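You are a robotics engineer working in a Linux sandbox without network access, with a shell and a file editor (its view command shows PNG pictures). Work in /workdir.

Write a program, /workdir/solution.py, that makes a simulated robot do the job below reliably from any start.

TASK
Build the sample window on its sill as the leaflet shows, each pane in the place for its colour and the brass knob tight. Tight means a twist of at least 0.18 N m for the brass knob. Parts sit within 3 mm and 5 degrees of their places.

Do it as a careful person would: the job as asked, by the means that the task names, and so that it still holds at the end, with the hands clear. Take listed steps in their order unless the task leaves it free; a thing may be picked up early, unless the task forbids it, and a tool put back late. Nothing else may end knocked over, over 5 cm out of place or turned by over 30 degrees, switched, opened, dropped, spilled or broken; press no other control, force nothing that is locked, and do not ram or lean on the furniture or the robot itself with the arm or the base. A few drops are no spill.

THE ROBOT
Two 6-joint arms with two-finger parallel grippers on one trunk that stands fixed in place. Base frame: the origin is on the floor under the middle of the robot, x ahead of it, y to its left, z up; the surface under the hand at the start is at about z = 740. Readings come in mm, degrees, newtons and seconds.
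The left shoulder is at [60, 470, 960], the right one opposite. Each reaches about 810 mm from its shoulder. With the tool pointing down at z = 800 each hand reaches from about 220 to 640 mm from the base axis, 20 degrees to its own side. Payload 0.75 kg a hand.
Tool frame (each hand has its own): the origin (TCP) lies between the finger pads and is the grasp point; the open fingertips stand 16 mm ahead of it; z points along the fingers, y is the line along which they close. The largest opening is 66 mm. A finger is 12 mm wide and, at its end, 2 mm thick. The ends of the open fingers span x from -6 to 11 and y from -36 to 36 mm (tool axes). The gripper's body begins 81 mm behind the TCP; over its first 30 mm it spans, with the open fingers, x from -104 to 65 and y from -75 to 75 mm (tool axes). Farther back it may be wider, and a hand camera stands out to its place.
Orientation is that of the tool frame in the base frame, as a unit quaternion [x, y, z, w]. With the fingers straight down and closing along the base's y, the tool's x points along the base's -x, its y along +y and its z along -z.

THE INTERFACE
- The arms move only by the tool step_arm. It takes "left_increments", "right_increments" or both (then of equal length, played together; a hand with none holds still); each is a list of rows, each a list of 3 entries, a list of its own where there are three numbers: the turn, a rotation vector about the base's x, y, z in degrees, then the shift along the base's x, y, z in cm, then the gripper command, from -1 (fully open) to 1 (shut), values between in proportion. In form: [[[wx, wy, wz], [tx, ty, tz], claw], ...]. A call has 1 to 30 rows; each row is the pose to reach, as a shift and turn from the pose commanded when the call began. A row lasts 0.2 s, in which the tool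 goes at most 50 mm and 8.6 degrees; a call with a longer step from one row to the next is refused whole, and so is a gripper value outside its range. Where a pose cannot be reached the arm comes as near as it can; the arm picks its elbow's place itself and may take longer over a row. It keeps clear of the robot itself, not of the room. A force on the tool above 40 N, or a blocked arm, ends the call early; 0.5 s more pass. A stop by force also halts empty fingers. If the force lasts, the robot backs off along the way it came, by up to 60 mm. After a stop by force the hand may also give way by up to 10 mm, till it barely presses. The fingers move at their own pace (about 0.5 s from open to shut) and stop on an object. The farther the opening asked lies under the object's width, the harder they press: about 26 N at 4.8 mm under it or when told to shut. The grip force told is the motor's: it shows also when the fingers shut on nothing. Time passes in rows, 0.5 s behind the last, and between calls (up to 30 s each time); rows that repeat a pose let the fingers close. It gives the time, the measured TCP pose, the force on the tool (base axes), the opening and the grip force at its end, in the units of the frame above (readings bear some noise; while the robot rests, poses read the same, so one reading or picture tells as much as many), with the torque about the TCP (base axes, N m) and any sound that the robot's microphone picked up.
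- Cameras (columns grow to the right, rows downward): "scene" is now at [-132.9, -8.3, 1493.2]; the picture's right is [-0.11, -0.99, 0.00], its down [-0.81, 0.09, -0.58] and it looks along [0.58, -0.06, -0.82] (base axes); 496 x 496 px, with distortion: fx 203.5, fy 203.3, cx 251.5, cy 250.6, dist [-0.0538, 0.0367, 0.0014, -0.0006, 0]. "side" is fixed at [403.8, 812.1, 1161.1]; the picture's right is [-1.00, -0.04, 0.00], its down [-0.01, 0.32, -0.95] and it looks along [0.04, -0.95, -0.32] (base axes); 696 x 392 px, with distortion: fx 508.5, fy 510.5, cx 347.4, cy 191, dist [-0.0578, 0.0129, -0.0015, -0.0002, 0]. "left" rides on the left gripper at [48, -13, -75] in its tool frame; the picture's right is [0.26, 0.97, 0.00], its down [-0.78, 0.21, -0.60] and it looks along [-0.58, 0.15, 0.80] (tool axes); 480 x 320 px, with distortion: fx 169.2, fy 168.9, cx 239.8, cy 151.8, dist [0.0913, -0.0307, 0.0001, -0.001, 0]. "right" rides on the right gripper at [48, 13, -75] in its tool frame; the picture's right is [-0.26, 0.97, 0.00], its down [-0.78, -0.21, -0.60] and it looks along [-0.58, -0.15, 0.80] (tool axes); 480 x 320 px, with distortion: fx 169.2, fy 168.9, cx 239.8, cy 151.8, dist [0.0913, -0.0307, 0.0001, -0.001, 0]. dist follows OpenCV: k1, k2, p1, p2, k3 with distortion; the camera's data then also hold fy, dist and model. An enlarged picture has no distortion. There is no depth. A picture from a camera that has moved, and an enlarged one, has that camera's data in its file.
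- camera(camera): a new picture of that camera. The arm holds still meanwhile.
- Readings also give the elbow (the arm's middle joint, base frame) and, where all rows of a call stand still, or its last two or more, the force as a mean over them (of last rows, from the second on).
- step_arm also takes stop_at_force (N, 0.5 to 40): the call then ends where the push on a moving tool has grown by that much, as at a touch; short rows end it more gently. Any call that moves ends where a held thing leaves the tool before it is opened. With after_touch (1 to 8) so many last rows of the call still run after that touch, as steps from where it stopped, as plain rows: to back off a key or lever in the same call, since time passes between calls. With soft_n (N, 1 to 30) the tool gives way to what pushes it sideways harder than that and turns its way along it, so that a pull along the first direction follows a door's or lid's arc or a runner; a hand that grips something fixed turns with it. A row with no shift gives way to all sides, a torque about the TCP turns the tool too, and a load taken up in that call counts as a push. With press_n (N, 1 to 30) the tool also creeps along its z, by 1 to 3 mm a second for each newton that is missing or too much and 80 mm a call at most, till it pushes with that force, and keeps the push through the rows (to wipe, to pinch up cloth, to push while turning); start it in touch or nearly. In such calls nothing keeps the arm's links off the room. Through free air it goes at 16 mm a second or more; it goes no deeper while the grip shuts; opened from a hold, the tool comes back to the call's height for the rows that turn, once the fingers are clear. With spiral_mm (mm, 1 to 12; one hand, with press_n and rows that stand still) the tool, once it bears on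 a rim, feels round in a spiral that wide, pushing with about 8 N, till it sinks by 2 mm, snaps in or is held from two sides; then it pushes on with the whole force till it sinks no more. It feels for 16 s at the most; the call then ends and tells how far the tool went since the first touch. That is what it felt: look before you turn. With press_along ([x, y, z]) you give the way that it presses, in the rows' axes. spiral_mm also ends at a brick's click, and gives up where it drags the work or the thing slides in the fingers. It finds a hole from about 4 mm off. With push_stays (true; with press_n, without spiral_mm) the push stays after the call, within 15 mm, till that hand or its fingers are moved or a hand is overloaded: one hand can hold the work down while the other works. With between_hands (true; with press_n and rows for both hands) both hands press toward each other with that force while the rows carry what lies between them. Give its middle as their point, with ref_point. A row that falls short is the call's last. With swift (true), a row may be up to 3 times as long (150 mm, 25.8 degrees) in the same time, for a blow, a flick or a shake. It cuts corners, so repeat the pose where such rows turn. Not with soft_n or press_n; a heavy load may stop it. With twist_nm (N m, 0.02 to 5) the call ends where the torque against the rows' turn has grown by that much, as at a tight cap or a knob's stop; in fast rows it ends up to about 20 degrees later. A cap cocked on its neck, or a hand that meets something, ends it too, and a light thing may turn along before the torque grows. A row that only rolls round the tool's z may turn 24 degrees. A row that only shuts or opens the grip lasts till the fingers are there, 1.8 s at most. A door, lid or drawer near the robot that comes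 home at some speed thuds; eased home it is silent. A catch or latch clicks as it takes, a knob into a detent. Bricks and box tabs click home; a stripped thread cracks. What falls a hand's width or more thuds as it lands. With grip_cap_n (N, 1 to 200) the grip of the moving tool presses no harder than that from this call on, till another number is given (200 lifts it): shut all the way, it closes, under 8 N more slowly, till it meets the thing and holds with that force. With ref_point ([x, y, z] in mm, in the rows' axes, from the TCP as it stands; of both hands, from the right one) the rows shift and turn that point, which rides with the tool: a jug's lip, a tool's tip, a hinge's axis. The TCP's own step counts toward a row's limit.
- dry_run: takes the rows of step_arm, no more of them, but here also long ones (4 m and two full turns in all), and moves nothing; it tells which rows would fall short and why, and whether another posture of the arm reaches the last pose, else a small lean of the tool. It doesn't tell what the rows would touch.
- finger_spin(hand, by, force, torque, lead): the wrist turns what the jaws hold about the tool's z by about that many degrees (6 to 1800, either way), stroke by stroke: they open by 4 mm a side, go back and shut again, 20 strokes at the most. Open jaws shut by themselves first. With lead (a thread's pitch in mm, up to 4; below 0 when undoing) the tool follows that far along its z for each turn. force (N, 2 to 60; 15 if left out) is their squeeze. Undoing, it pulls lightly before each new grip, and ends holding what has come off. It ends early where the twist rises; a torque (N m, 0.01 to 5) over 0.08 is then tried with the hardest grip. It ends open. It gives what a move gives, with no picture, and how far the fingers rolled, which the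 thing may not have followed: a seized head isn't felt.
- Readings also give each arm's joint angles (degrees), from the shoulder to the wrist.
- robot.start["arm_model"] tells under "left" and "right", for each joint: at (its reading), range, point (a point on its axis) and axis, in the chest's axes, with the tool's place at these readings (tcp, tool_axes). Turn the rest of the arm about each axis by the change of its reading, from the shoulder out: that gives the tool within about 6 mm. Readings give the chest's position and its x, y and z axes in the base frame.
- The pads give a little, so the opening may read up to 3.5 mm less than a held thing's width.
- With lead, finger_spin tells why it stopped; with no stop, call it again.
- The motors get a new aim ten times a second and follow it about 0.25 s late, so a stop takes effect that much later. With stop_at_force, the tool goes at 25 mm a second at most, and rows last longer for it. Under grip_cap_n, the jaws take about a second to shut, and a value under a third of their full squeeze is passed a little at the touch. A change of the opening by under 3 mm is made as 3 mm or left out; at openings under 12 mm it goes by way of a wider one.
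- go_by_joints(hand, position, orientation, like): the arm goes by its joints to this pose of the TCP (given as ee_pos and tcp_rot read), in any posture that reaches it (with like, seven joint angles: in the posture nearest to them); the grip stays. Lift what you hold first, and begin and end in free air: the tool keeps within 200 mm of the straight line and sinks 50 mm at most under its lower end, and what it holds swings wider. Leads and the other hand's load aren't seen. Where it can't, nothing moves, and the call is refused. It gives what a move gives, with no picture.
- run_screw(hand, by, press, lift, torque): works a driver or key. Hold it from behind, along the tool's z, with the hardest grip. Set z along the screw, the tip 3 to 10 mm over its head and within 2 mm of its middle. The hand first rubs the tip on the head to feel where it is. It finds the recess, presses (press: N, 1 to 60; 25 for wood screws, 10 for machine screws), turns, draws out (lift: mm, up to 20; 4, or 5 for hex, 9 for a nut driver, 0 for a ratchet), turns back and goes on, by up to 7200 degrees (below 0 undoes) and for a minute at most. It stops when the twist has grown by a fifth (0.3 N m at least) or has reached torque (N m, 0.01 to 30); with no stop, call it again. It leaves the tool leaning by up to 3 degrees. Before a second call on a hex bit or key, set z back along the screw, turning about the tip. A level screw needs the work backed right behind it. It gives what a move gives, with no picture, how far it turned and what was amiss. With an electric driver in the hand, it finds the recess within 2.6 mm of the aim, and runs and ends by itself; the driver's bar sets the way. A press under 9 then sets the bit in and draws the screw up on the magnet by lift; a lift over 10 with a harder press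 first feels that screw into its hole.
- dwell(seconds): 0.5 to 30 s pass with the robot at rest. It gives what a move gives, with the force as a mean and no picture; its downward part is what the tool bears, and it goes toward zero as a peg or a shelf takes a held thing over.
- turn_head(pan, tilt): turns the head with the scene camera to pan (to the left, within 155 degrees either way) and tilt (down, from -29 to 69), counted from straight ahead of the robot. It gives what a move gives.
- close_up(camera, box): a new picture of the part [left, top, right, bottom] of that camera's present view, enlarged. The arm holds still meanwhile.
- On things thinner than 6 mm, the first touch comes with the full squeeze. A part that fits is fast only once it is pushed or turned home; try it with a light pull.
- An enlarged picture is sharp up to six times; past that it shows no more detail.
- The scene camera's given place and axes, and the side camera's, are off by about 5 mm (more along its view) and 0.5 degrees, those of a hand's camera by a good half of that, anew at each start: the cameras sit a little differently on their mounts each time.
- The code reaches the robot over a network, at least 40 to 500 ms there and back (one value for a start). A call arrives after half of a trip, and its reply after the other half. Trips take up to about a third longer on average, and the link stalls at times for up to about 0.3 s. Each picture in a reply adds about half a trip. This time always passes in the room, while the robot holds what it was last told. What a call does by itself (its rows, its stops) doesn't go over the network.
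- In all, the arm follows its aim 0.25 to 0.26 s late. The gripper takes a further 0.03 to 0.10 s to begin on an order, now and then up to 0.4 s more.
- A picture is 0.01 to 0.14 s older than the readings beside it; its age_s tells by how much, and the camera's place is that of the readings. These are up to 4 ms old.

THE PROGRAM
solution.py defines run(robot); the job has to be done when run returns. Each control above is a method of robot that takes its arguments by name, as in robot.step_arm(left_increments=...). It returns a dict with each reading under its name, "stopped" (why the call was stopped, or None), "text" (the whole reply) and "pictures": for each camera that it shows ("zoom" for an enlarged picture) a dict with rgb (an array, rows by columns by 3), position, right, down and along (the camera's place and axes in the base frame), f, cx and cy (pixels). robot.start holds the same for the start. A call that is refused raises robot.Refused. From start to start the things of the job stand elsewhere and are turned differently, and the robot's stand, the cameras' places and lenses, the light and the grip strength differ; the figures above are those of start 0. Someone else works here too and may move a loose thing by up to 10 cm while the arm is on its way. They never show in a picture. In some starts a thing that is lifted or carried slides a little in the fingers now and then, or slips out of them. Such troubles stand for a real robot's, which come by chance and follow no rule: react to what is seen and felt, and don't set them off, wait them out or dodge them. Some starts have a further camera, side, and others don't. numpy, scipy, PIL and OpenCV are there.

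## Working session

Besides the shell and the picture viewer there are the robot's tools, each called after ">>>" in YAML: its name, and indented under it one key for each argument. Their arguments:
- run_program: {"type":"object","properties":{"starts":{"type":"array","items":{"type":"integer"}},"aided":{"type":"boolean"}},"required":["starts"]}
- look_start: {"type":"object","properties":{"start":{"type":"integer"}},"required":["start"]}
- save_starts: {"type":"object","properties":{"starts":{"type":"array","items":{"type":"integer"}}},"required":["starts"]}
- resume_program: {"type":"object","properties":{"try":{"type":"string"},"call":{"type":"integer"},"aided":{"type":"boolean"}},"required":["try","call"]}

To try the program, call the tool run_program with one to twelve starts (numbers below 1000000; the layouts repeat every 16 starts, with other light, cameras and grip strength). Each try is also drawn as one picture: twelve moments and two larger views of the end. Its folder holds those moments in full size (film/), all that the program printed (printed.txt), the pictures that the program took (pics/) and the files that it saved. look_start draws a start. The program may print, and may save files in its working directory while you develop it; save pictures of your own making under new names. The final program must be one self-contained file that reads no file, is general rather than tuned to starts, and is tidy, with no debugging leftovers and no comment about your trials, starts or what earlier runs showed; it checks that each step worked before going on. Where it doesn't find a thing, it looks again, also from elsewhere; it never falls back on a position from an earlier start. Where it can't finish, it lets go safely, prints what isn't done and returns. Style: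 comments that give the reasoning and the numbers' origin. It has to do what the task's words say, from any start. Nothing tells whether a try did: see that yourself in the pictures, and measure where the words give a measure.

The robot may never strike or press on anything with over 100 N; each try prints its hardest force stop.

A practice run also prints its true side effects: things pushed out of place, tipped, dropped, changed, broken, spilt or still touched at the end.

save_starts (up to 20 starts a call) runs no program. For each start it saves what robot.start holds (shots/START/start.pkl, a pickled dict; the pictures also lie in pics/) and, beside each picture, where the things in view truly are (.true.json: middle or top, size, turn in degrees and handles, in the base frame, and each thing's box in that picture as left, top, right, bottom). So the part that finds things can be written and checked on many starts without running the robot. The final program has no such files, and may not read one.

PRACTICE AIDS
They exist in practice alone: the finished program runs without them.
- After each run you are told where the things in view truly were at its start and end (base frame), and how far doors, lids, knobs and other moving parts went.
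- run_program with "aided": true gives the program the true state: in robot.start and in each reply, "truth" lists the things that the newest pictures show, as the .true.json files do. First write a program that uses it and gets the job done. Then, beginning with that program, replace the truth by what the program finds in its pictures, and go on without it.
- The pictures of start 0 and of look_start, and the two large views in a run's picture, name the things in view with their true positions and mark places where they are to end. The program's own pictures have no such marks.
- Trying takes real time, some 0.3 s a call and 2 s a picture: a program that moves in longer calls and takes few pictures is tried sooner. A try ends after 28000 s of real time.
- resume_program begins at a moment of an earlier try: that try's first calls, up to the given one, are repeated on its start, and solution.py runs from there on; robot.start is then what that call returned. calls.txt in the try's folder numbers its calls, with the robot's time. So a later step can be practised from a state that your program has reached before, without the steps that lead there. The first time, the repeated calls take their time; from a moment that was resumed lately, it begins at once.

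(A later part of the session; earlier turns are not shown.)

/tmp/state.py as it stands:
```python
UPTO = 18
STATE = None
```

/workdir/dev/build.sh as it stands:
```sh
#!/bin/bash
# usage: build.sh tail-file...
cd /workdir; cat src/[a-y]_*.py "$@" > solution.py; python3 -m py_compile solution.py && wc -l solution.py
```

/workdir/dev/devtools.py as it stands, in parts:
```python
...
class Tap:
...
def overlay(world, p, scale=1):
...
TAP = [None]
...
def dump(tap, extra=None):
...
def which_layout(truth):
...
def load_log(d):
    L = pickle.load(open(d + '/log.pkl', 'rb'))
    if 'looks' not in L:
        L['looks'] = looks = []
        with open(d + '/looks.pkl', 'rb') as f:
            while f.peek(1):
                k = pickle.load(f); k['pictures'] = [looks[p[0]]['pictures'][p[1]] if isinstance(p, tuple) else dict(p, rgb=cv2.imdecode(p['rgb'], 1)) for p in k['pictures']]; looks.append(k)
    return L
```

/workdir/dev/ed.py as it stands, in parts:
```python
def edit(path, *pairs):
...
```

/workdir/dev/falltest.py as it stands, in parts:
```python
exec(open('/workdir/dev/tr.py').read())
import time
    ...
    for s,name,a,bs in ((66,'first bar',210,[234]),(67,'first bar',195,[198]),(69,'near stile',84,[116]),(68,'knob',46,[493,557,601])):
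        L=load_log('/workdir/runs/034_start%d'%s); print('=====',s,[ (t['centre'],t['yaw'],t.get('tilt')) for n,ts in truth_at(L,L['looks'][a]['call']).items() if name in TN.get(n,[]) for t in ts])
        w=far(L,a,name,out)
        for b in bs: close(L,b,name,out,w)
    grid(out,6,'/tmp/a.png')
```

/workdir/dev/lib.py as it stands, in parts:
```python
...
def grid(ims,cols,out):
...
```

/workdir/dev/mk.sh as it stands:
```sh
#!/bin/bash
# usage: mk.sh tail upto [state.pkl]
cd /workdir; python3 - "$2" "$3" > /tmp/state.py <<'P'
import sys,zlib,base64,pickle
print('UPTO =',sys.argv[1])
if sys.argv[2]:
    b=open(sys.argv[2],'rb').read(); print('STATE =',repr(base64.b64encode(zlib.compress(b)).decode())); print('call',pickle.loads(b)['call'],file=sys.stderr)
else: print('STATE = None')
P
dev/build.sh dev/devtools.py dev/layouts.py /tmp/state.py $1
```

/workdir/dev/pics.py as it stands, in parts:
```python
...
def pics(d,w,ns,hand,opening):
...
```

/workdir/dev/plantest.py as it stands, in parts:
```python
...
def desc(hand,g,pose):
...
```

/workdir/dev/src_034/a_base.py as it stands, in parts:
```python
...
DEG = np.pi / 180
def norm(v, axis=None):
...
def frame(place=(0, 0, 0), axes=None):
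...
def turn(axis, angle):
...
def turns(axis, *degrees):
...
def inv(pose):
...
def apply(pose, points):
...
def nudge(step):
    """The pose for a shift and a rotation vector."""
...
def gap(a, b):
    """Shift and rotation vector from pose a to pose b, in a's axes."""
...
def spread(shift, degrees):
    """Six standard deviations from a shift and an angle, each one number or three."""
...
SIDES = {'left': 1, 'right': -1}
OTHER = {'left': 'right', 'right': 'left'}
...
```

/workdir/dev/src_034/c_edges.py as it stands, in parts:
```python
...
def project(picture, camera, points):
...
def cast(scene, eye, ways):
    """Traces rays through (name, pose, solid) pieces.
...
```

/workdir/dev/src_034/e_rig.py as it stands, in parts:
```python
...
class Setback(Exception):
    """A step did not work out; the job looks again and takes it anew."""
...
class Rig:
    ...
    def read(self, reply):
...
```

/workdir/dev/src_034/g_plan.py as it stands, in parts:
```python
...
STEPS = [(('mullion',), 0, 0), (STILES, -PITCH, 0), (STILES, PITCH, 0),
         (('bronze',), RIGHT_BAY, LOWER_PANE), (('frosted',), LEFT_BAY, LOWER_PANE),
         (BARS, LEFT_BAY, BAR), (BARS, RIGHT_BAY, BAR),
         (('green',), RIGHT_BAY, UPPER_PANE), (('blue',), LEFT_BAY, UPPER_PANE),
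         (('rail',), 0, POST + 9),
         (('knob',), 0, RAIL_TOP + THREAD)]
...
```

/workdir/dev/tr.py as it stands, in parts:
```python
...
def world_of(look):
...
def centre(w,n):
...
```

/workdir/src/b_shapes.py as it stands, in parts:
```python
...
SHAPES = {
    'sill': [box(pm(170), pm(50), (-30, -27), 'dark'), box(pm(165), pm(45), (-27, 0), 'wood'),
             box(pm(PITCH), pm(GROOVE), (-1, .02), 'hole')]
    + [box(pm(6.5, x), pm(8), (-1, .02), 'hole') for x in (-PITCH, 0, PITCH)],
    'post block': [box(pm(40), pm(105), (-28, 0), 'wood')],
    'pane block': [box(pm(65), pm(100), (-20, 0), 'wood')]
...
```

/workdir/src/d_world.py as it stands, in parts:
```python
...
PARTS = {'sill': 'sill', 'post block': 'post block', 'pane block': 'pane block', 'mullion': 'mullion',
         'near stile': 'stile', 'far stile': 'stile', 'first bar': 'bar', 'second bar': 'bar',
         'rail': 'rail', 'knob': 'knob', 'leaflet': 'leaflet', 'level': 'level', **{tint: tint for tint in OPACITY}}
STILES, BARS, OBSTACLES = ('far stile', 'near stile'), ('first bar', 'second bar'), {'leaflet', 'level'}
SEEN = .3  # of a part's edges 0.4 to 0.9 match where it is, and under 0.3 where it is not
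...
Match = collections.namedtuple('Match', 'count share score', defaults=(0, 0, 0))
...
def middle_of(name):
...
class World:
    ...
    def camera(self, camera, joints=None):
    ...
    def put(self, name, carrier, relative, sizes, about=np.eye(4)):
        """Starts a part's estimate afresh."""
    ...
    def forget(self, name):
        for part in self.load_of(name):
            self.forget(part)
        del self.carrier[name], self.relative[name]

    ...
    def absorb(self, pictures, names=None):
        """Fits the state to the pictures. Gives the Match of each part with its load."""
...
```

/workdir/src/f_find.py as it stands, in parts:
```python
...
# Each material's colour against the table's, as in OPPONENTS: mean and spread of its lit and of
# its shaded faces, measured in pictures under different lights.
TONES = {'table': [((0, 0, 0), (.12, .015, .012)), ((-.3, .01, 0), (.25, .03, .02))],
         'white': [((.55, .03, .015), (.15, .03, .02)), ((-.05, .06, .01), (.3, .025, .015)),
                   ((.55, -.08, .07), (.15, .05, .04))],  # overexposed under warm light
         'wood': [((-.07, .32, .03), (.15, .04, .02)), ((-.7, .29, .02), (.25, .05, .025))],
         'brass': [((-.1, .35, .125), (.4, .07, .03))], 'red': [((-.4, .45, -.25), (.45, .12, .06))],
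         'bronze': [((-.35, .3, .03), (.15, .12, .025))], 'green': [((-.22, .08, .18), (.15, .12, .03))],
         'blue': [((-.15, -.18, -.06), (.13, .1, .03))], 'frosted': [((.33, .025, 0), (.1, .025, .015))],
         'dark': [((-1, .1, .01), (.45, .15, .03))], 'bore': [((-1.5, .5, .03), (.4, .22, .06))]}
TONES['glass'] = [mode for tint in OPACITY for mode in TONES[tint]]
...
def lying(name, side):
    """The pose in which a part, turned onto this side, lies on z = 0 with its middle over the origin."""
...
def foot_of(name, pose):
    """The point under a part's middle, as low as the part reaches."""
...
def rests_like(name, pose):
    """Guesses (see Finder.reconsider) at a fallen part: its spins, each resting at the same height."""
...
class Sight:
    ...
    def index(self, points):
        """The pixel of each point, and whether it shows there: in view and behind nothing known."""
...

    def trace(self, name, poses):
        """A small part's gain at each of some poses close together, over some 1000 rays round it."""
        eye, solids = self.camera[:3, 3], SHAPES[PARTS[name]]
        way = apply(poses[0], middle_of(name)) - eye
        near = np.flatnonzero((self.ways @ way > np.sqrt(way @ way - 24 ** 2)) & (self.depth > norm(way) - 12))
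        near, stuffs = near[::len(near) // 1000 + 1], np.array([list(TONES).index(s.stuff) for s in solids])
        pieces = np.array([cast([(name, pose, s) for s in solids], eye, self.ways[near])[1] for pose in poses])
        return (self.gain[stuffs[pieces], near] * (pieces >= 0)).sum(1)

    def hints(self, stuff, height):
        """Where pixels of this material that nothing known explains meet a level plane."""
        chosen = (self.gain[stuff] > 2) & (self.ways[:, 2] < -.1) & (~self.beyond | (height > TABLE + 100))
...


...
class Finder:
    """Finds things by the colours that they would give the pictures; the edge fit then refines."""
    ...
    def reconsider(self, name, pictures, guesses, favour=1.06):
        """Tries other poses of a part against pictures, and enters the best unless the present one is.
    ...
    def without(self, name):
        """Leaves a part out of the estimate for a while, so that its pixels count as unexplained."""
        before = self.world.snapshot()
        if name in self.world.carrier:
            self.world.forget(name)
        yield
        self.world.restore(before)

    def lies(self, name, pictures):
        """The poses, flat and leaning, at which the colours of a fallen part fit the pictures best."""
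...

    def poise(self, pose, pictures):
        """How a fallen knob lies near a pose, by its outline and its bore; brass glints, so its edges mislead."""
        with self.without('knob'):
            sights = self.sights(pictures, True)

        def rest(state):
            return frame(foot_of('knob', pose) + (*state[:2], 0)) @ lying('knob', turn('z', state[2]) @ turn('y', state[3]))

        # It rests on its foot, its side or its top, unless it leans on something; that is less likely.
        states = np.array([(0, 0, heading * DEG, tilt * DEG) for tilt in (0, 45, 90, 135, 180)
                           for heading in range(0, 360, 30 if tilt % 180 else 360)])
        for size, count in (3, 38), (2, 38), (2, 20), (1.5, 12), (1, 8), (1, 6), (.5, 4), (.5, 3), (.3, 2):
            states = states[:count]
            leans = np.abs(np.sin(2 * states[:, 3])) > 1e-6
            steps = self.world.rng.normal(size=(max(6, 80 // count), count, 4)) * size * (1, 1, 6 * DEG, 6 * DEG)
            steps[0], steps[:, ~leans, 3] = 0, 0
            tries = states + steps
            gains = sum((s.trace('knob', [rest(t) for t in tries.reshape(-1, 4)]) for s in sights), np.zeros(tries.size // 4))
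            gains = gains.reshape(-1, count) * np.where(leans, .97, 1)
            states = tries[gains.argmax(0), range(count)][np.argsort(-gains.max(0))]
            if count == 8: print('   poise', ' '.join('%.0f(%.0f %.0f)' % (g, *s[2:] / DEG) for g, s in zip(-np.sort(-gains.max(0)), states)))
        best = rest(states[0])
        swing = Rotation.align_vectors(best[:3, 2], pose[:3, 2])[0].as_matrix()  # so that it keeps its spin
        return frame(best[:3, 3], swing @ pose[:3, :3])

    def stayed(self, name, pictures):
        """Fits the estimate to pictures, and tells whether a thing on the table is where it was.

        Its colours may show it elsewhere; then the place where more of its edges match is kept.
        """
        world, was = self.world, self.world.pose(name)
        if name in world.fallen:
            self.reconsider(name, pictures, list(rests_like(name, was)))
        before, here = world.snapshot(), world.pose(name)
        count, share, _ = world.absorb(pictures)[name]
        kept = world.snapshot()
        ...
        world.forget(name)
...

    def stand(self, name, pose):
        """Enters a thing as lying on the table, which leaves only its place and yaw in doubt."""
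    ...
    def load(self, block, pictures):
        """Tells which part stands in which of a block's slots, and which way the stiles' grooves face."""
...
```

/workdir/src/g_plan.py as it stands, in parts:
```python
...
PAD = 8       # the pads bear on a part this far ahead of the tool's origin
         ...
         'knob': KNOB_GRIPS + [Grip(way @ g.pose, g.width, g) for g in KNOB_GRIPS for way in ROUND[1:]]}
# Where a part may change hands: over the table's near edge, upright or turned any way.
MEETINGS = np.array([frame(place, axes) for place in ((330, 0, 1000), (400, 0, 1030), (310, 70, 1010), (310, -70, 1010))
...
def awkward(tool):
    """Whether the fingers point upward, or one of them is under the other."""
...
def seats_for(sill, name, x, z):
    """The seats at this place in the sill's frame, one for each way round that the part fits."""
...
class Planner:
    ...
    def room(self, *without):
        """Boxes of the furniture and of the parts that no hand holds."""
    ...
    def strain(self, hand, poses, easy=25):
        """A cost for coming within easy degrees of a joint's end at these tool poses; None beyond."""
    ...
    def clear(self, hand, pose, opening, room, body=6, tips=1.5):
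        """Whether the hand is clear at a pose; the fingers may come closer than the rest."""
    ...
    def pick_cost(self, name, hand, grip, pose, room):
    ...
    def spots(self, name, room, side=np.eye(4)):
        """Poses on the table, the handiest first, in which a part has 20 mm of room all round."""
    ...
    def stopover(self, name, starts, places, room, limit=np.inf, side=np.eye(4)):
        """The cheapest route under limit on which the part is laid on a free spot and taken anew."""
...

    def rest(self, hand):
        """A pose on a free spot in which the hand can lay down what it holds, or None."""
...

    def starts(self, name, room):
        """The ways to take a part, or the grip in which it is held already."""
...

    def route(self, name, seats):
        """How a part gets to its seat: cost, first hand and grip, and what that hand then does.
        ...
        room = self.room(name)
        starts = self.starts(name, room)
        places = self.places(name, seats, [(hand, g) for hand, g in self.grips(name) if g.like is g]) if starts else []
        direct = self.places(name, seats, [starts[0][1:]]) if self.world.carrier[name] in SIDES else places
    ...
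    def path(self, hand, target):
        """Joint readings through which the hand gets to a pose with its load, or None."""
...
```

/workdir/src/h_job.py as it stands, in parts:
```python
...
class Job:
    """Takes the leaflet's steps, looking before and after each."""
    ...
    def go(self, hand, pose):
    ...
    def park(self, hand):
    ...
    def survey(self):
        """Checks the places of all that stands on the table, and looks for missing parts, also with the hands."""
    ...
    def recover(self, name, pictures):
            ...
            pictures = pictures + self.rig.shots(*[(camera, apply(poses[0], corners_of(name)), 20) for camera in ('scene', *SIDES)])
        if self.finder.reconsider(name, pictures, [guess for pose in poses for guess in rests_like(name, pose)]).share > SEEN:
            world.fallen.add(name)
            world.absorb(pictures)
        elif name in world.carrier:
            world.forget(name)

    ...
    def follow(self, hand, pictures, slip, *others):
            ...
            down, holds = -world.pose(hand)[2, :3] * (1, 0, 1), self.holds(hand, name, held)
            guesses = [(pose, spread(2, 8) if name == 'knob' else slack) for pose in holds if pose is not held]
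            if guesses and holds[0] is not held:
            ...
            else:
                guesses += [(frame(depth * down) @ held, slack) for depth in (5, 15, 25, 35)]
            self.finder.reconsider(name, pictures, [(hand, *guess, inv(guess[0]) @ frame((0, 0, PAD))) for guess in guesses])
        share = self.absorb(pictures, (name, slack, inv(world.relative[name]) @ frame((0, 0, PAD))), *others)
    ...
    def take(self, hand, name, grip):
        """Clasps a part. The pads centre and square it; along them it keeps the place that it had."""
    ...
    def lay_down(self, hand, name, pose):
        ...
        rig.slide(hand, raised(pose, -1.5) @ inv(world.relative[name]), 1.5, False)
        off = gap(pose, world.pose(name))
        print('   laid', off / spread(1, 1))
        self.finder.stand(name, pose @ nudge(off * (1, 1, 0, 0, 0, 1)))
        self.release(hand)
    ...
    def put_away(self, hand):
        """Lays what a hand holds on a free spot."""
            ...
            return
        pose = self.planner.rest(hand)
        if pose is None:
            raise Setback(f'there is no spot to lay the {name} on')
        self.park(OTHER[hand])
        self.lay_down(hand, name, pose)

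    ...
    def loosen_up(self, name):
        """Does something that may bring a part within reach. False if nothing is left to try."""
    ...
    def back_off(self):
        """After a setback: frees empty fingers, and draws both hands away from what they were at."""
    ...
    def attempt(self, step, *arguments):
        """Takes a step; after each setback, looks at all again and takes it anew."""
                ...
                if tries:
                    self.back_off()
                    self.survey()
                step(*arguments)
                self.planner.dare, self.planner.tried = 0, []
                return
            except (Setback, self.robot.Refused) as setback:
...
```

```bash
cd /workdir; python3 - <<'P'
exec(open('dev/ed.py').read())
edit('f_find.py',("'bore': [((-1.5, .5, .03), (.4, .22, .06))]}","'bore': [((-1.7, .6, .07), (.4, .25, .08)), ((-1, 1, .3), (.4, .25, .1))]}"))
P
cat > dev/knobtest.py <<'P'
exec(open('/workdir/dev/tr.py').read())
import time,io,contextlib as cl
out=[]
CASES=[('034_start68',[46,493,557,601]),('034_start66',[209]),('029_start58',[39,40,42])]
def crop(w,p,name,size=240,mm=25):
    cam=w.camera(p['camera'],p['joints'])[0]; c=project(p,cam,centre(w,name)); r=p['f']*mm/norm(cam[:3,3]-centre(w,name)); s=size/2/r
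    M=np.array([[s,0,size/2-s*c[0]],[0,s,size/2-s*c[1]]]); q=dict(p,rgb=cv2.warpAffine(p['rgb'],M,(size,size),flags=cv2.INTER_CUBIC),f=p['f']*s,cx=s*p['cx']+M[0,2],cy=s*p['cy']+M[1,2])
    return overlay(w,q)
if sys.argv[0].endswith('knobtest.py'):
  for run,looks in CASES:
    L=load_log('/workdir/runs/'+run)
    for i in looks:
        w=world_of(L['looks'][i+1]); w.fallen={'knob'}; pics=L['looks'][i]['pictures']; f=Finder(w); t=time.time()
        poses=f.lies('knob',pics)
        if not poses: continue
        pose=f.poise(poses[0],pics); print(run,i,'%.0fs'%(time.time()-t))
        w.put('knob',*next(rests_like('knob',pose))); q=pics[-1] if pics[-1]['f']>300 and pics[-1]['camera']!='scene' else pics[1]; out.append(crop(w,q,'knob')); m=w.absorb(pics)['knob']; out.append(crop(w,q,'knob')); print('    ',centre(w,'knob'),pose[:3,2],w.pose('knob')[:3,2],m)
  grid(out,6,'/tmp/a.png')
P
python3 dev/knobtest.py; grep -n -i "knob" runs/029_start58/*.txt | tail -5
```

```text
   search knob 3.9 0.3
   poise 2970(189 90) 2968(-18 0) 2949(159 90) 2949(312 90) 2929(207 90) 2918(146 48) 2911(300 90) 2904(96 25)
034_start68 46 5s
     [594.     9.2  751.79] [0. 0. 1.] [0. 0. 1.] Match(count=np.int64(38), share=np.float64(0.42431963473730844), score=np.float64(0.45813699707020344))
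   search knob 4.9 0.24
   poise 3367(223 90) 3333(184 90) 3319(261 90) 3319(190 90) 3312(72 90) 3281(0 0) 3265(12 139) 3247(164 82)
034_start68 493 4s
     [601.14  18.36 750.31] [-0.74 -0.67  0.  ] [-0.71 -0.7   0.02] Match(count=np.int64(104), share=np.float64(0.2711560127430891), score=np.float64(-0.3410698069920346))
   search knob 4.4 0.22
   poise 3192(299 90) 3180(22 132) 3170(301 90) 3065(286 90) 3053(229 90) 3044(223 90) 3024(277 106) 3009(-36 21)
034_start68 557 3s
     [591.2   14.18 757.6 ] [ 0.72  0.1  -0.69] [ 0.73  0.08 -0.68] Match(count=np.int64(159), share=np.float64(0.5134035190201828), score=np.float64(1.5417124958763404))
   search knob 4.6 0.2
   poise 3570(188 29) 3568(4 144) 3556(231 44) 3528(245 109) 3525(209 124) 3476(237 128) 3461(259 90) 3441(183 41)
034_start68 601 4s
     [590.6   10.86 757.43] [ 0.73  0.02 -0.68] [ 0.73  0.07 -0.68] Match(count=np.int64(185), share=np.float64(0.37874188246771623), score=np.float64(0.3076646802054621))
   search knob 5.3 0.3
   poise 3434(0 0) 3330(30 90) 3289(218 48) 3283(245 90) 3248(144 90) 3235(261 90) 3215(0 90) 3212(238 69)
034_start66 209 3s
     [306.08 210.44 751.6 ] [0. 0. 1.] [-0.01 -0.    1.  ] Match(count=np.int64(50), share=np.float64(0.66113968947193), score=np.float64(2.200089843218783))
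536:  look 257 (#905) 0.5s s s r r blue 8 0.89, far stile 114 0.73, first bar 141 0.56, knob 140 0.41, mullion 143 0.81, near stile 130 0.87, post block 44 0.88, rail 540 0.30, right 191 0.51, second bar 174 0.76, sill 1513 0.57
537:  look 258 (#905) 0.5s s s r r blue 8 0.90, far stile 114 0.73, first bar 141 0.56, knob 125 0.45, mullion 143 0.81, near stile 130 0.87, post block 44 0.89, rail 540 0.30, right 178 0.54, second bar 174 0.76, sill 1513 0.57
538:  look 259 (#905) 0.6s s s r r blue 10 0.95, far stile 110 0.88, first bar 141 0.89, knob 142 0.41, mullion 139 0.85, near stile 127 0.88, post block 45 0.93, rail 537 0.90, right 193 0.51, second bar 175 0.89, sill 1503 0.86
541:SETBACK the knob does not go in
542:  look 260 (#910) 0.1s s s s far stile 44 0.89, first bar 41 0.91, knob 23 0.63, mullion 33 0.86, near stile 32 0.92, pane block 231 0.79, post block 86 0.83, rail 196 0.93, right 23 0.63, second bar 41 0.91, sill 596 0.87Traceback (most recent call last):
  File "/workdir/dev/knobtest.py", line 11, in <module>
    L=load_log('/workdir/runs/'+run)
  File "<string>", line 2448, in load_log
FileNotFoundError: [Errno 2] No such file or directory: '/workdir/runs/029_start58/log.pkl'
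```

View /tmp/a.png

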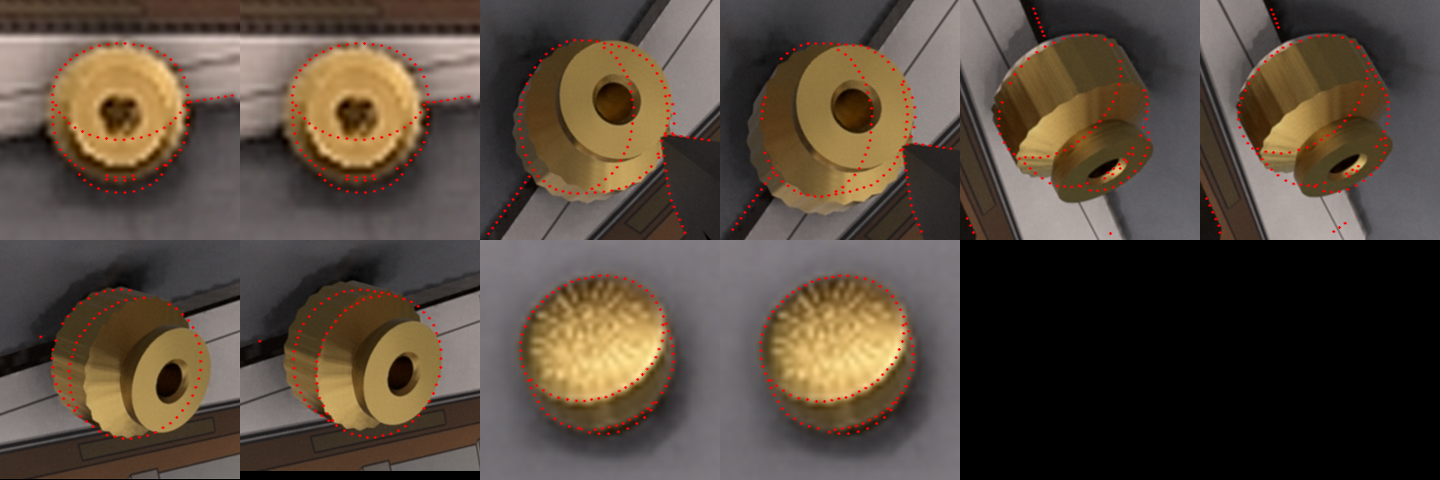

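```bash
cd /workdir; ls runs/029_start58 | grep -v look; python3 - <<'P'
exec(open('dev/ed.py').read())
edit('f_find.py',("""        return (self.gain[stuffs[pieces], near] * (pieces >= 0)).sum(1)""",
"""        gains = self.gain[:, near]
        gains[list(TONES).index('bore')] += 4 * np.diff(self.likely[[list(TONES).index(s) for s in ('brass', 'bore')]][:, near], axis=0)[0].clip(-1.5)
        return (gains[stuffs[pieces], np.arange(len(near))] * (pieces >= 0)).sum(1)"""))
s=open('dev/devtools.py').read()
s=s.replace("    L = pickle.load(open(d + '/log.pkl', 'rb'))\n","    L = pickle.load(open(d + '/log.pkl', 'rb')) if os.path.exists(d + '/log.pkl') else {}\n")
open('dev/devtools.py','w').write(s)
P
python3 dev/knobtest.py
```

```text
pics
printed.txt
solution.py
state_00.pkl
state_01.pkl
state_02.pkl
state_03.pkl
state_04.pkl
state_05.pkl
state_06.pkl
state_07.pkl
state_08.pkl
state_09.pkl
state_10.pkl
state_11.pkl
state_12.pkl
state_13.pkl
state_14.pkl
state_15.pkl
state_16.pkl
state_17.pkl
   search knob 3.9 0.3
   poise 2080(-4 139) 2040(180 90) 2032(200 90) 2024(7 0) 2016(146 48) 1999(135 90) 1998(150 90) 1994(118 42)
034_start68 46 4s
     [591.01  10.56 756.86] [ 0.64 -0.1  -0.76] [ 0.65 -0.07 -0.75] Match(count=np.int64(32), share=np.float64(0.5717160434710558), score=np.float64(1.2542153426898786))
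   search knob 4.9 0.24
   poise 3577(18 134) 3327(224 90) 3321(215 90) 3320(147 25) 3312(242 44) 3280(173 90) 3276(229 34) 3256(266 90)
034_start68 493 4s
     [592.15   9.87 758.15] [ 0.71  0.12 -0.7 ] [ 0.73  0.09 -0.68] Match(count=np.int64(186), share=np.float64(0.3389933402631324), score=np.float64(-0.4299087761413719))
   search knob 4.4 0.22
   poise 3189(298 90) 3127(-3 137) 3119(310 90) 3102(279 90) 3097(229 90) 3077(222 90) 3041(277 106) 3009(235 82)
034_start68 557 3s
     [591.41  15.39 756.94] [ 0.5  -0.86  0.  ] [ 0.48 -0.87 -0.07] Match(count=np.int64(118), share=np.float64(0.43324625711493686), score=np.float64(0.6739843803322447))
   search knob 4.6 0.2
   poise 3921(6 130) 3721(-0 129) 3713(210 31) 3670(198 29) 3650(210 37) 3611(253 122) 3572(190 44) 3456(271 90)
034_start68 601 4s
     [590.66  10.97 757.34] [ 0.72  0.07 -0.69] [ 0.73  0.07 -0.68] Match(count=np.int64(183), share=np.float64(0.3671418793980957), score=np.float64(0.4046737162269385))
   search knob 5.3 0.3
   poise 3434(0 0) 3273(240 90) 3267(231 90) 3265(30 90) 3262(202 43) 3261(184 51) 3237(146 90) 3235(37 90)
034_start66 209 3s
     [306.08 210.44 751.6 ] [0. 0. 1.] [-0.01 -0.    1.  ] Match(count=np.int64(50), share=np.float64(0.66113968947193), score=np.float64(2.200089843218783))Traceback (most recent call last):
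  File "/workdir/dev/knobtest.py", line 11, in <module>
    L=load_log('/workdir/runs/'+run)
  File "<string>", line 2453, in load_log
FileNotFoundError: [Errno 2] No such file or directory: '/workdir/runs/029_start58/looks.pkl'
```

```bash
cd /workdir; python3 - <<'P'
exec(open('dev/ed.py').read())
edit('f_find.py',
(("    def trace(self, name, poses):","    def hints(self"),'''    def trace(self, poses):
        """The knob's gain at each of some poses close together, over some 1000 rays round it."""
        eye, solids, (brass, bore) = self.camera[:3, 3], SHAPES['knob'], map(list(TONES).index, ('brass', 'bore'))
        way = apply(poses[0], middle_of('knob')) - eye
        near = np.flatnonzero((self.ways @ way > np.sqrt(way @ way - 24 ** 2)) & (self.depth > norm(way) - 12))
        near = near[::len(near) // 1000 + 1]
        stuffs = np.array([s.stuff for s in solids] + ['none'])[[
            cast([('knob', pose, s) for s in solids], eye, self.ways[near])[1] for pose in poses]]
        # Its outline is nearly a circle from all sides, so the small bore counts several times.
        in_bore = self.gain[bore, near] + 4 * np.maximum(self.likely[bore, near] - self.likely[brass, near], -1.5)
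        return (stuffs == 'brass') @ self.gain[brass, near] + (stuffs == 'bore') @ in_bore

'''),
(("    def poise(self, pose, pictures):","    def stayed(self"),'''    def poise(self, pose, pictures):
        """How a fallen knob lies near a pose, by its outline and its bore; brass glints, so its edges mislead."""
        with self.without('knob'):
            sights = self.sights(pictures, True)

        def rest(state):
            return frame(foot_of('knob', pose) + (*state[:2], 0)) @ lying('knob', turn('z', state[2]) @ turn('y', state[3]))

        # States: shift, heading, tilt and odds. It rests on its foot, its side or its top, unless it
        # leans on something, which is less likely; the way that it seemed to lie so far is favoured.
        states = [(0, 0, heading * DEG, tilt * DEG, .97 if tilt % 90 else 1) for tilt in (0, 45, 90, 135, 180)
                  for heading in range(0, 360, 30 if tilt % 180 else 360)]
        if 'knob' in self.world.fallen and 'knob' in self.world.carrier:
            x, y, z = self.world.pose('knob')[:3, 2]
            states.append((0, 0, np.arctan2(y, x), np.arctan2(np.hypot(x, y), z), 1.01))
        for size, count in zip((3, 2, 2, 1.5, 1, 1, .5, .5, .3), (39, 39, 20, 12, 8, 6, 4, 3, 2)):
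            states = np.array(states[:count])
            steps = self.world.rng.normal(size=(max(6, 80 // count), *states.shape)) * size * (1, 1, 6 * DEG, 6 * DEG, 0)
            steps[0], steps[:, np.abs(np.sin(2 * states[:, 3])) < .1, 3] = 0, 0
            tries = (states + steps).reshape(-1, 5)
            gains = (sum(s.trace([rest(t) for t in tries]) for s in sights) * tries[:, 4]).reshape(len(steps), -1)
            states = (states + steps)[gains.argmax(0), range(len(states))][np.argsort(-gains.max(0))]
            if count == 8: print('   poise', ' '.join('%.0f(%.0f %.0f)' % (g, *s[2:4] / DEG) for g, s in zip(-np.sort(-gains.max(0)), states)))
        best = rest(states[0])
        swing = Rotation.align_vectors(best[:3, 2], pose[:3, 2])[0].as_matrix()  # so that it keeps its spin
        return frame(best[:3, 3], swing @ pose[:3, :3])

    def resettle(self, name, poses, pictures):
        """Enters the likeliest way in which a fallen part rests at one of these poses. Gives its Match."""
        if name == 'knob' and poses:
            poses = [self.poise(poses[0], pictures)]
            self.world.forget(name)
        return self.reconsider(name, pictures, [guess for pose in poses for guess in rests_like(name, pose)])

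'''),
("            self.reconsider(name, pictures, list(rests_like(name, was)))","            self.resettle(name, [was], pictures)"),
("""        if name in self.world.carrier:
            self.world.forget(name)
        yield""","""        self.world.forget(name)
        yield"""),
)
edit('d_world.py',("        del self.carrier[name], self.relative[name]","        self.carrier.pop(name, None)\n        self.relative.pop(name, None)"))
edit('h_job.py',
("""        if self.finder.reconsider(name, pictures, [guess for pose in poses for guess in rests_like(name, pose)]).share > SEEN:
            world.fallen.add(name)
            world.absorb(pictures)
        elif name in world.carrier:
            world.forget(name)""","""        if self.finder.resettle(name, poses, pictures).share > SEEN:
            world.fallen.add(name)
            world.absorb(pictures)
        else:
            world.forget(name)"""),
("guesses = [(pose, spread(2, 8) if name == 'knob' else slack) for pose in holds if pose is not held]","guesses = [pose for pose in holds if pose is not held]"),
("guesses += [(frame(depth * down) @ held, slack) for depth in (5, 15, 25, 35)]","guesses += [frame(depth * down) @ held for depth in (5, 15, 25, 35)]"),
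("[(hand, *guess, inv(guess[0]) @ frame((0, 0, PAD))) for guess in guesses]","[(hand, pose, slack, inv(pose) @ frame((0, 0, PAD))) for pose in guesses]"),
("""        off = gap(pose, world.pose(name))
        print('   laid', off / spread(1, 1))
        self.finder.stand(name, pose @ nudge(off * (1, 1, 0, 0, 0, 1)))""","""        level, lie = frame(pose[:3, 3]), frame(axes=pose[:3, :3])
        off = gap(level, world.pose(name) @ inv(lie))
        print('   laid', off / spread(1, 1))
        self.finder.stand(name, level @ nudge(off * (1, 1, 0, 0, 0, 1)) @ lie)"""),
("""        pose = self.planner.rest(hand)
        if pose is None:
            raise Setback(f'there is no spot to lay the {name} on')
        self.park(OTHER[hand])
        self.lay_down(hand, name, pose)""","""        route = self.planner.rest(name, self.planner.room())
        if route is None:
            raise Setback(f'there is no spot to lay the {name} on')
        self.park(OTHER[hand])
        self.lay_down(hand, name, route[3][1])"""),
("""                    self.back_off()
                    self.survey()""","""                    self.back_off()
                    if tries > 1 and self.world.carrier.get('knob') in SIDES:  # it may be held otherwise than it seems
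                        self.put_away(self.world.carrier['knob'])
                        self.world.fallen.add('knob')
                    self.survey()"""),
)
edit('g_plan.py',
(("    def rest(self, hand):","    def starts(self"),'''    def rest(self, name, room):
        """A route on which a part is laid on a free spot, on whichever side goes; or None."""
        starts = self.starts(name, self.room(name))[:15]
        for side in RESTS.get(PARTS[name], turns('x', 90, -90) + turns('y', 90, -90)):
            for pose, (cost, hand, grip) in itertools.product(itertools.islice(self.spots(name, room, side), 300), starts):
                if self.pick_cost(name, hand, grip.like, pose, room) is not None:
                    return cost, hand, grip, ('rest', pose)
        return None

'''),
("""        starts = self.starts(name, room)
        return self.stopover(name, starts, places, later) or not lying and self.stopover(name, starts, places, room)""",
"""        return self.stopover(name, self.starts(name, room), places, later) or self.rest(name, later)"""),
("# Where a part may change hands:","""# The sides on which the loose parts may be laid down, the right one first.
RESTS = {'knob': turns('y', 0, 90, -90, 180), 'bar': turns('x', 0, 90, -90, 180), 'rail': turns('x', 0, 90, -90, 180)}
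# Where a part may change hands:"""),
)
P
cat dev/ed.py; sed -i "s/,('029_start58',\[39,40,42\])//" dev/knobtest.py; python3 dev/knobtest.py
```

```text
def edit(path, *pairs):
    path='/workdir/src/'+path if '/' not in path else path
    s=open(path).read()
    for a,b in pairs:
        if isinstance(a,tuple):
            i=s.index(a[0]); j=s.index(a[1],i) if a[1] else len(s); s=s[:i]+b+s[j:]
        else:
            assert s.count(a)==1,(path,a,s.count(a)); s=s.replace(a,b)
    open(path,'w').write(s)
   search knob 3.9 0.3
   poise 2045(-48 90) 2023(0 135) 2019(171 90) 2014(180 90) 2012(208 90) 1999(-2 0) 1997(115 90) 1980(217 90)
034_start68 46 4s
     [590.94  10.6  756.98] [ 0.68 -0.1  -0.73] [ 0.67 -0.07 -0.74] Match(count=np.int64(32), share=np.float64(0.5542885091869683), score=np.float64(1.1556303213167642))
   search knob 4.9 0.24
   poise 3747(15 137) 3504(4 138) 3417(227 90) 3395(229 90) 3392(183 90) 3381(175 90) 3346(252 90) 3301(-16 0)
034_start68 493 4s
     [592.27  10.03 758.07] [ 0.7   0.13 -0.7 ] [ 0.72  0.1  -0.68] Match(count=np.int64(194), share=np.float64(0.34405849743655803), score=np.float64(-0.327861148211619))
   search knob 4.4 0.22
   poise 3220(308 90) 3176(297 90) 3161(221 90) 3158(-3 128) 3157(306 90) 3143(282 31) 3123(218 90) 3118(234 45)
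034_start68 557 3s
     [591.15  14.02 757.64] [ 0.75  0.05 -0.66] [ 0.72  0.07 -0.69] Match(count=np.int64(164), share=np.float64(0.5013798510328915), score=np.float64(1.538780073414426))
   search knob 4.6 0.2
   poise 3923(357 135) 3878(-2 141) 3863(10 137) 3783(203 41) 3631(239 42) 3615(194 51) 3557(249 123) 3463(163 30)
034_start68 601 4s
     [590.66  10.93 757.4 ] [ 0.73  0.03 -0.69] [ 0.73  0.07 -0.68] Match(count=np.int64(183), share=np.float64(0.37446782026855113), score=np.float64(0.3789401616790689))
   search knob 5.3 0.3
   poise 3433(-163 0) 3400(0 0) 3292(203 11) 3264(241 90) 3247(169 90) 3240(25 90) 3230(219 39) 3194(217 90)
034_start66 209 3s
     [306.06 210.4  751.61] [-0. -0.  1.] [-0.01 -0.    1.  ] Match(count=np.int64(49), share=np.float64(0.659501747255978), score=np.float64(2.1665122307918456))
```

```bash
cd /workdir; cat > dev/t_loop.py <<'P'
import traceback
TN={'window mullion':['mullion'],'window stile':list(STILES),'glazing bar':list(BARS),'head rail':['rail'],'brass knob':['knob']}
def run(robot):
    tap = Tap(robot); TAP[0] = tap
    try:
        job = Job(tap); job.at = 0; job.attempt(job.wake); world, rig = job.world, job.rig
        lay = which_layout(robot.start['truth']); rng = np.random.default_rng(lay)
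        for name in LOOPS[lay]:
            x, z = next((x, z) for names, x, z in STEPS if name in names)
            def right():
                for _ in range(5):
                    route = job.planner.route(name, seats_for(world.pose('sill'), name, x, z))
                    if not route:
                        if not job.loosen_up(name): raise Setback('no route')
                        continue
                    _, hand, grip, (act, *how) = route
                    print('ROUTE', name, desc(hand, grip, world.pose(name)), act, 'up', world.pose(name)[2, :3], how[0][2, :3] if act != 'seat' else '')
                    job.park(OTHER[hand])
                    if world.carrier[name] != hand: job.take(hand, name, grip)
                    if act == 'seat': return
                    (job.hand_over if act == 'pass' else job.lay_down)(hand, name, *how)
                raise Setback('too many')
            job.attempt(right)
            hand = world.carrier[name]
            print('HELD', name, world.pose(name)[:3, 3], world.pose(name)[2, :3], [(t['centre'], t['yaw'], t.get('tilt')) for t in tap.camera(camera=hand).get('truth', []) if name in TN.get(t['name'], [])])
            spot = next(job.planner.spots(name, job.planner.room()))
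            for k in range(200):
                pose = frame(spot[:3, 3] + (0, 0, 45 + (name in STILES) * 60)) @ turn('z', rng.uniform(-3.14, 3.14)) @ turn('x', rng.uniform(20, 130) * DEG) @ inv(world.relative[name])
                if not awkward(pose) and job.planner.strain(hand, [pose]) is not None and job.planner.clear(hand, pose, 66, job.planner.room(), 15, 15) and job.planner.path(hand, pose):
                    job.go(hand, pose); break
            print('DROP', name, world.pose(name)[:3, 3], world.pose(name)[2, :3])
            rig.grip(hand, world.opening[hand] + 12, 5); world.forget(name)
            job.back_off(); job.survey()
            print('FOUND', name, name in world.carrier and (apply(world.pose(name), middle_of(name)), world.pose(name)[2, :3], 'heading %.0f' % (np.arctan2(*world.pose(name)[1::-1, 2]) / DEG)), [(t['centre'], t['yaw'], t.get('tilt')) for t in tap.camera(camera='scene').get('truth', []) if name in TN.get(t['name'], [])])
            job.attempt(right)
            hand = world.carrier[name]
            print('RIGHTED', name, world.pose(name)[:3, 3], world.pose(name)[2, :3], [(t['centre'], t['yaw'], t.get('tilt')) for t in tap.camera(camera=hand).get('truth', []) if name in TN.get(t['name'], [])])
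            if name in STILES: job.attempt(job.fit, STILES, x, z)
    except Exception: traceback.print_exc(file=__import__('sys').stdout)
    dump(tap); print('\n' * 3000)
LOOPS = {2: ['knob'] * 4, 4: ['knob'] * 4, 3: ['first bar'] * 3 + ['rail'], 5: ['near stile', 'rail', 'second bar']}
P
dev/mk.sh dev/t_loop.py 99
```

```text
2549 solution.py
```

>>> run_program:
  starts: [66,68,67,69]
  aided: true

```text
start 66: the program ran to its end; ended at 467 s after 166 calls; force stops 0; side effects: none; picture: runs/035_start66/film.png
truly, at the start (base frame, mm): window stile middle [546.0, 335.0, 837.0], turned -97.0 degrees; window mullion middle [476.0, 344.0, 845.0], turned -97.0 degrees; window stile middle [407.0, 353.0, 837.0], turned 83.0 degrees; frosted pane middle [468.0, -258.0, 781.0], turned -93.0 degrees; bronze pane middle [368.0, -252.0, 781.0], turned -93.0 degrees; tinted pane middle [518.0, -261.0, 781.0], turned -93.0 degrees; solar pane middle [418.0, -255.0, 781.0], turned -93.0 degrees; glazing bar middle [248.0, 105.0, 748.0], turned 88.0 degrees; glazing bar middle [247.0, -49.0, 748.0], turned 95.0 degrees; head rail middle [339.0, 7.0, 749.0], turned -84.0 degrees; brass knob middle [307.0, 211.0, 752.0], turned -129.0 degrees; window sill middle [475.0, 40.0, 755.0], turned -90.0 degrees; pane block middle [443.0, -257.0, 750.0], turned -93.0 degrees; post block middle [476.0, 344.0, 754.0], turned -97.0 degrees
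truly, at the end (base frame, mm): window stile middle [546.0, 335.0, 837.0], turned -97.0 degrees; window mullion middle [476.0, 344.0, 845.0], turned -97.0 degrees; window stile middle [407.0, 353.0, 837.0], turned 83.0 degrees; frosted pane middle [468.0, -258.0, 781.0], turned -93.0 degrees; bronze pane middle [368.0, -252.0, 781.0], turned -93.0 degrees; tinted pane middle [518.0, -261.0, 781.0], turned -93.0 degrees; solar pane middle [418.0, -255.0, 781.0], turned -93.0 degrees; glazing bar middle [248.0, 105.0, 748.0], turned 88.0 degrees; glazing bar middle [247.0, -49.0, 748.0], turned 95.0 degrees; head rail middle [339.0, 7.0, 749.0], turned -84.0 degrees; brass knob middle [373.0, 62.0, 752.0], turned 53.0 degrees; post block middle [476.0, 344.0, 754.0], turned -97.0 degrees; pane block middle [443.0, -257.0, 750.0], turned -93.0 degrees

start 68: the program ran to its end; ended at 425 s after 132 calls; force stops 0; side effects: none; picture: runs/035_start68/film.png
truly, at the start (base frame, mm): window stile middle [496.0, 308.0, 837.0], turned -82.0 degrees; window mullion middle [427.0, 298.0, 845.0], turned -82.0 degrees; window stile middle [358.0, 289.0, 837.0], turned 98.0 degrees; frosted pane middle [441.0, -285.0, 781.0], turned -89.0 degrees; bronze pane middle [341.0, -287.0, 781.0], turned -89.0 degrees; tinted pane middle [491.0, -285.0, 781.0], turned -89.0 degrees; solar pane middle [391.0, -286.0, 781.0], turned -89.0 degrees; glazing bar middle [315.0, 415.0, 748.0], turned -7.0 degrees; glazing bar middle [362.0, -162.0, 748.0], turned 180.0 degrees; head rail middle [300.0, 27.0, 749.0], turned -93.0 degrees; brass knob middle [538.0, 20.0, 752.0], turned 44.0 degrees; window sill middle [425.0, 40.0, 755.0], turned -90.0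 degrees; post block middle [427.0, 298.0, 754.0], turned -82.0 degrees; pane block middle [416.0, -286.0, 750.0], turned -89.0 degrees; leaflet middle [712.0, -64.0, 873.0], turned -78.0 degrees
truly, at the end (base frame, mm): window stile middle [496.0, 308.0, 837.0], turned -82.0 degrees; window mullion middle [427.0, 298.0, 845.0], turned -82.0 degrees; window stile middle [358.0, 289.0, 837.0], turned 98.0 degrees; frosted pane middle [441.0, -285.0, 781.0], turned -89.0 degrees; bronze pane middle [341.0, -287.0, 781.0], turned -89.0 degrees; tinted pane middle [491.0, -285.0, 781.0], turned -89.0 degrees; solar pane middle [391.0, -286.0, 781.0], turned -89.0 degrees; glazing bar middle [315.0, 415.0, 748.0], turned -7.0 degrees; glazing bar middle [362.0, -162.0, 748.0], turned 180.0 degrees; head rail middle [300.0, 27.0, 749.0], turned -93.0 degrees; brass knob middle [220.0, -199.0, 752.0], turned -126.0 degrees; post block middle [427.0, 298.0, 754.0], turned -82.0 degrees; pane block middle [416.0, -286.0, 750.0], turned -89.0 degrees

start 67: the program ran to its end; ended at 307 s after 132 calls; force stops 0; side effects: none; picture: runs/035_start67/film.png
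truly, at the start (base frame, mm): window stile middle [644.0, 289.0, 837.0], turned -60.0 degrees; window mullion middle [583.0, 254.0, 845.0], turned -60.0 degrees; window stile middle [523.0, 219.0, 837.0], turned 120.0 degrees; frosted pane middle [533.0, -393.0, 781.0], turned -66.0 degrees; bronze pane middle [442.0, -434.0, 781.0], turned -66.0 degrees; tinted pane middle [579.0, -372.0, 781.0], turned -66.0 degrees; solar pane middle [488.0, -413.0, 781.0], turned -66.0 degrees; glazing bar middle [299.0, -149.0, 748.0], turned -97.0 degrees; glazing bar middle [365.0, -93.0, 748.0], turned -94.0 degrees; head rail middle [418.0, -72.0, 749.0], turned -90.0 degrees; brass knob middle [399.0, -264.0, 752.0], turned -63.0 degrees; window sill middle [525.0, -60.0, 755.0], turned -90.0 degrees; pane block middle [511.0, -403.0, 750.0], turned -66.0 degrees; post block middle [583.0, 254.0, 754.0], turned -60.0 degrees
truly, at the end (base frame, mm): window stile middle [644.0, 289.0, 837.0], turned -60.0 degrees; window mullion middle [583.0, 254.0, 845.0], turned -60.0 degrees; window stile middle [523.0, 219.0, 837.0], turned 120.0 degrees; frosted pane middle [533.0, -393.0, 781.0], turned -66.0 degrees; bronze pane middle [442.0, -434.0, 781.0], turned -66.0 degrees; tinted pane middle [579.0, -372.0, 781.0], turned -66.0 degrees; solar pane middle [488.0, -413.0, 781.0], turned -66.0 degrees; glazing bar middle [175.0, -72.0, 54.0], turned -86.0 degrees; glazing bar middle [365.0, -93.0, 748.0], turned -94.0 degrees; head rail middle [418.0, -72.0, 749.0], turned -90.0 degrees; brass knob middle [399.0, -264.0, 752.0], turned -63.0 degrees; window sill middle [525.0, -60.0, 755.0], turned -90.0 degrees; leaflet middle [777.0, -63.0, 873.0], turned -89.0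 degrees; post block middle [583.0, 254.0, 754.0], turned -60.0 degrees; pane block middle [511.0, -403.0, 750.0], turned -66.0 degrees

start 69: the program ran to its end; ended at 1527 s after 452 calls; force stops 0; side effects: win stile r on the floor; picture: runs/035_start69/film.png
truly, at the start (base frame, mm): window stile middle [633.0, 177.0, 837.0], turned -108.0 degrees; window mullion middle [567.0, 199.0, 845.0], turned -108.0 degrees; window stile middle [500.0, 221.0, 837.0], turned 72.0 degrees; frosted pane middle [564.0, -423.0, 781.0], turned -123.0 degrees; bronze pane middle [481.0, -368.0, 781.0], turned -123.0 degrees; tinted pane middle [606.0, -450.0, 781.0], turned -123.0 degrees; solar pane middle [523.0, -395.0, 781.0], turned -123.0 degrees; glazing bar middle [386.0, 157.0, 748.0], turned -84.0 degrees; glazing bar middle [346.0, -315.0, 748.0], turned 36.0 degrees; head rail middle [420.0, -93.0, 749.0], turned -85.0 degrees; brass knob middle [359.0, -22.0, 752.0], turned 170.0 degrees; pane block middle [544.0, -409.0, 750.0], turned -123.0 degrees; window sill middle [525.0, -60.0, 755.0], turned -90.0 degrees
truly, at the end (base frame, mm): window stile middle [633.0, 177.0, 837.0], turned -108.0 degrees; window mullion middle [567.0, 199.0, 845.0], turned -108.0 degrees; window stile middle [-23.0, -397.0, 13.0], turned 97.0 degrees; frosted pane middle [564.0, -423.0, 781.0], turned -123.0 degrees; bronze pane middle [481.0, -368.0, 781.0], turned -123.0 degrees; tinted pane middle [606.0, -450.0, 781.0], turned -123.0 degrees; solar pane middle [523.0, -395.0, 781.0], turned -123.0 degrees; glazing bar middle [386.0, 157.0, 748.0], turned -84.0 degrees; glazing bar middle [346.0, -315.0, 748.0], turned 36.0 degrees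; head rail middle [420.0, -93.0, 749.0], turned -85.0 degrees; brass knob middle [359.0, -22.0, 752.0], turned 170.0 degrees; spirit level middle [740.0, -630.0, 766.0], turned -2.0 degrees; pane block middle [544.0, -409.0, 750.0], turned -123.0 degrees
```

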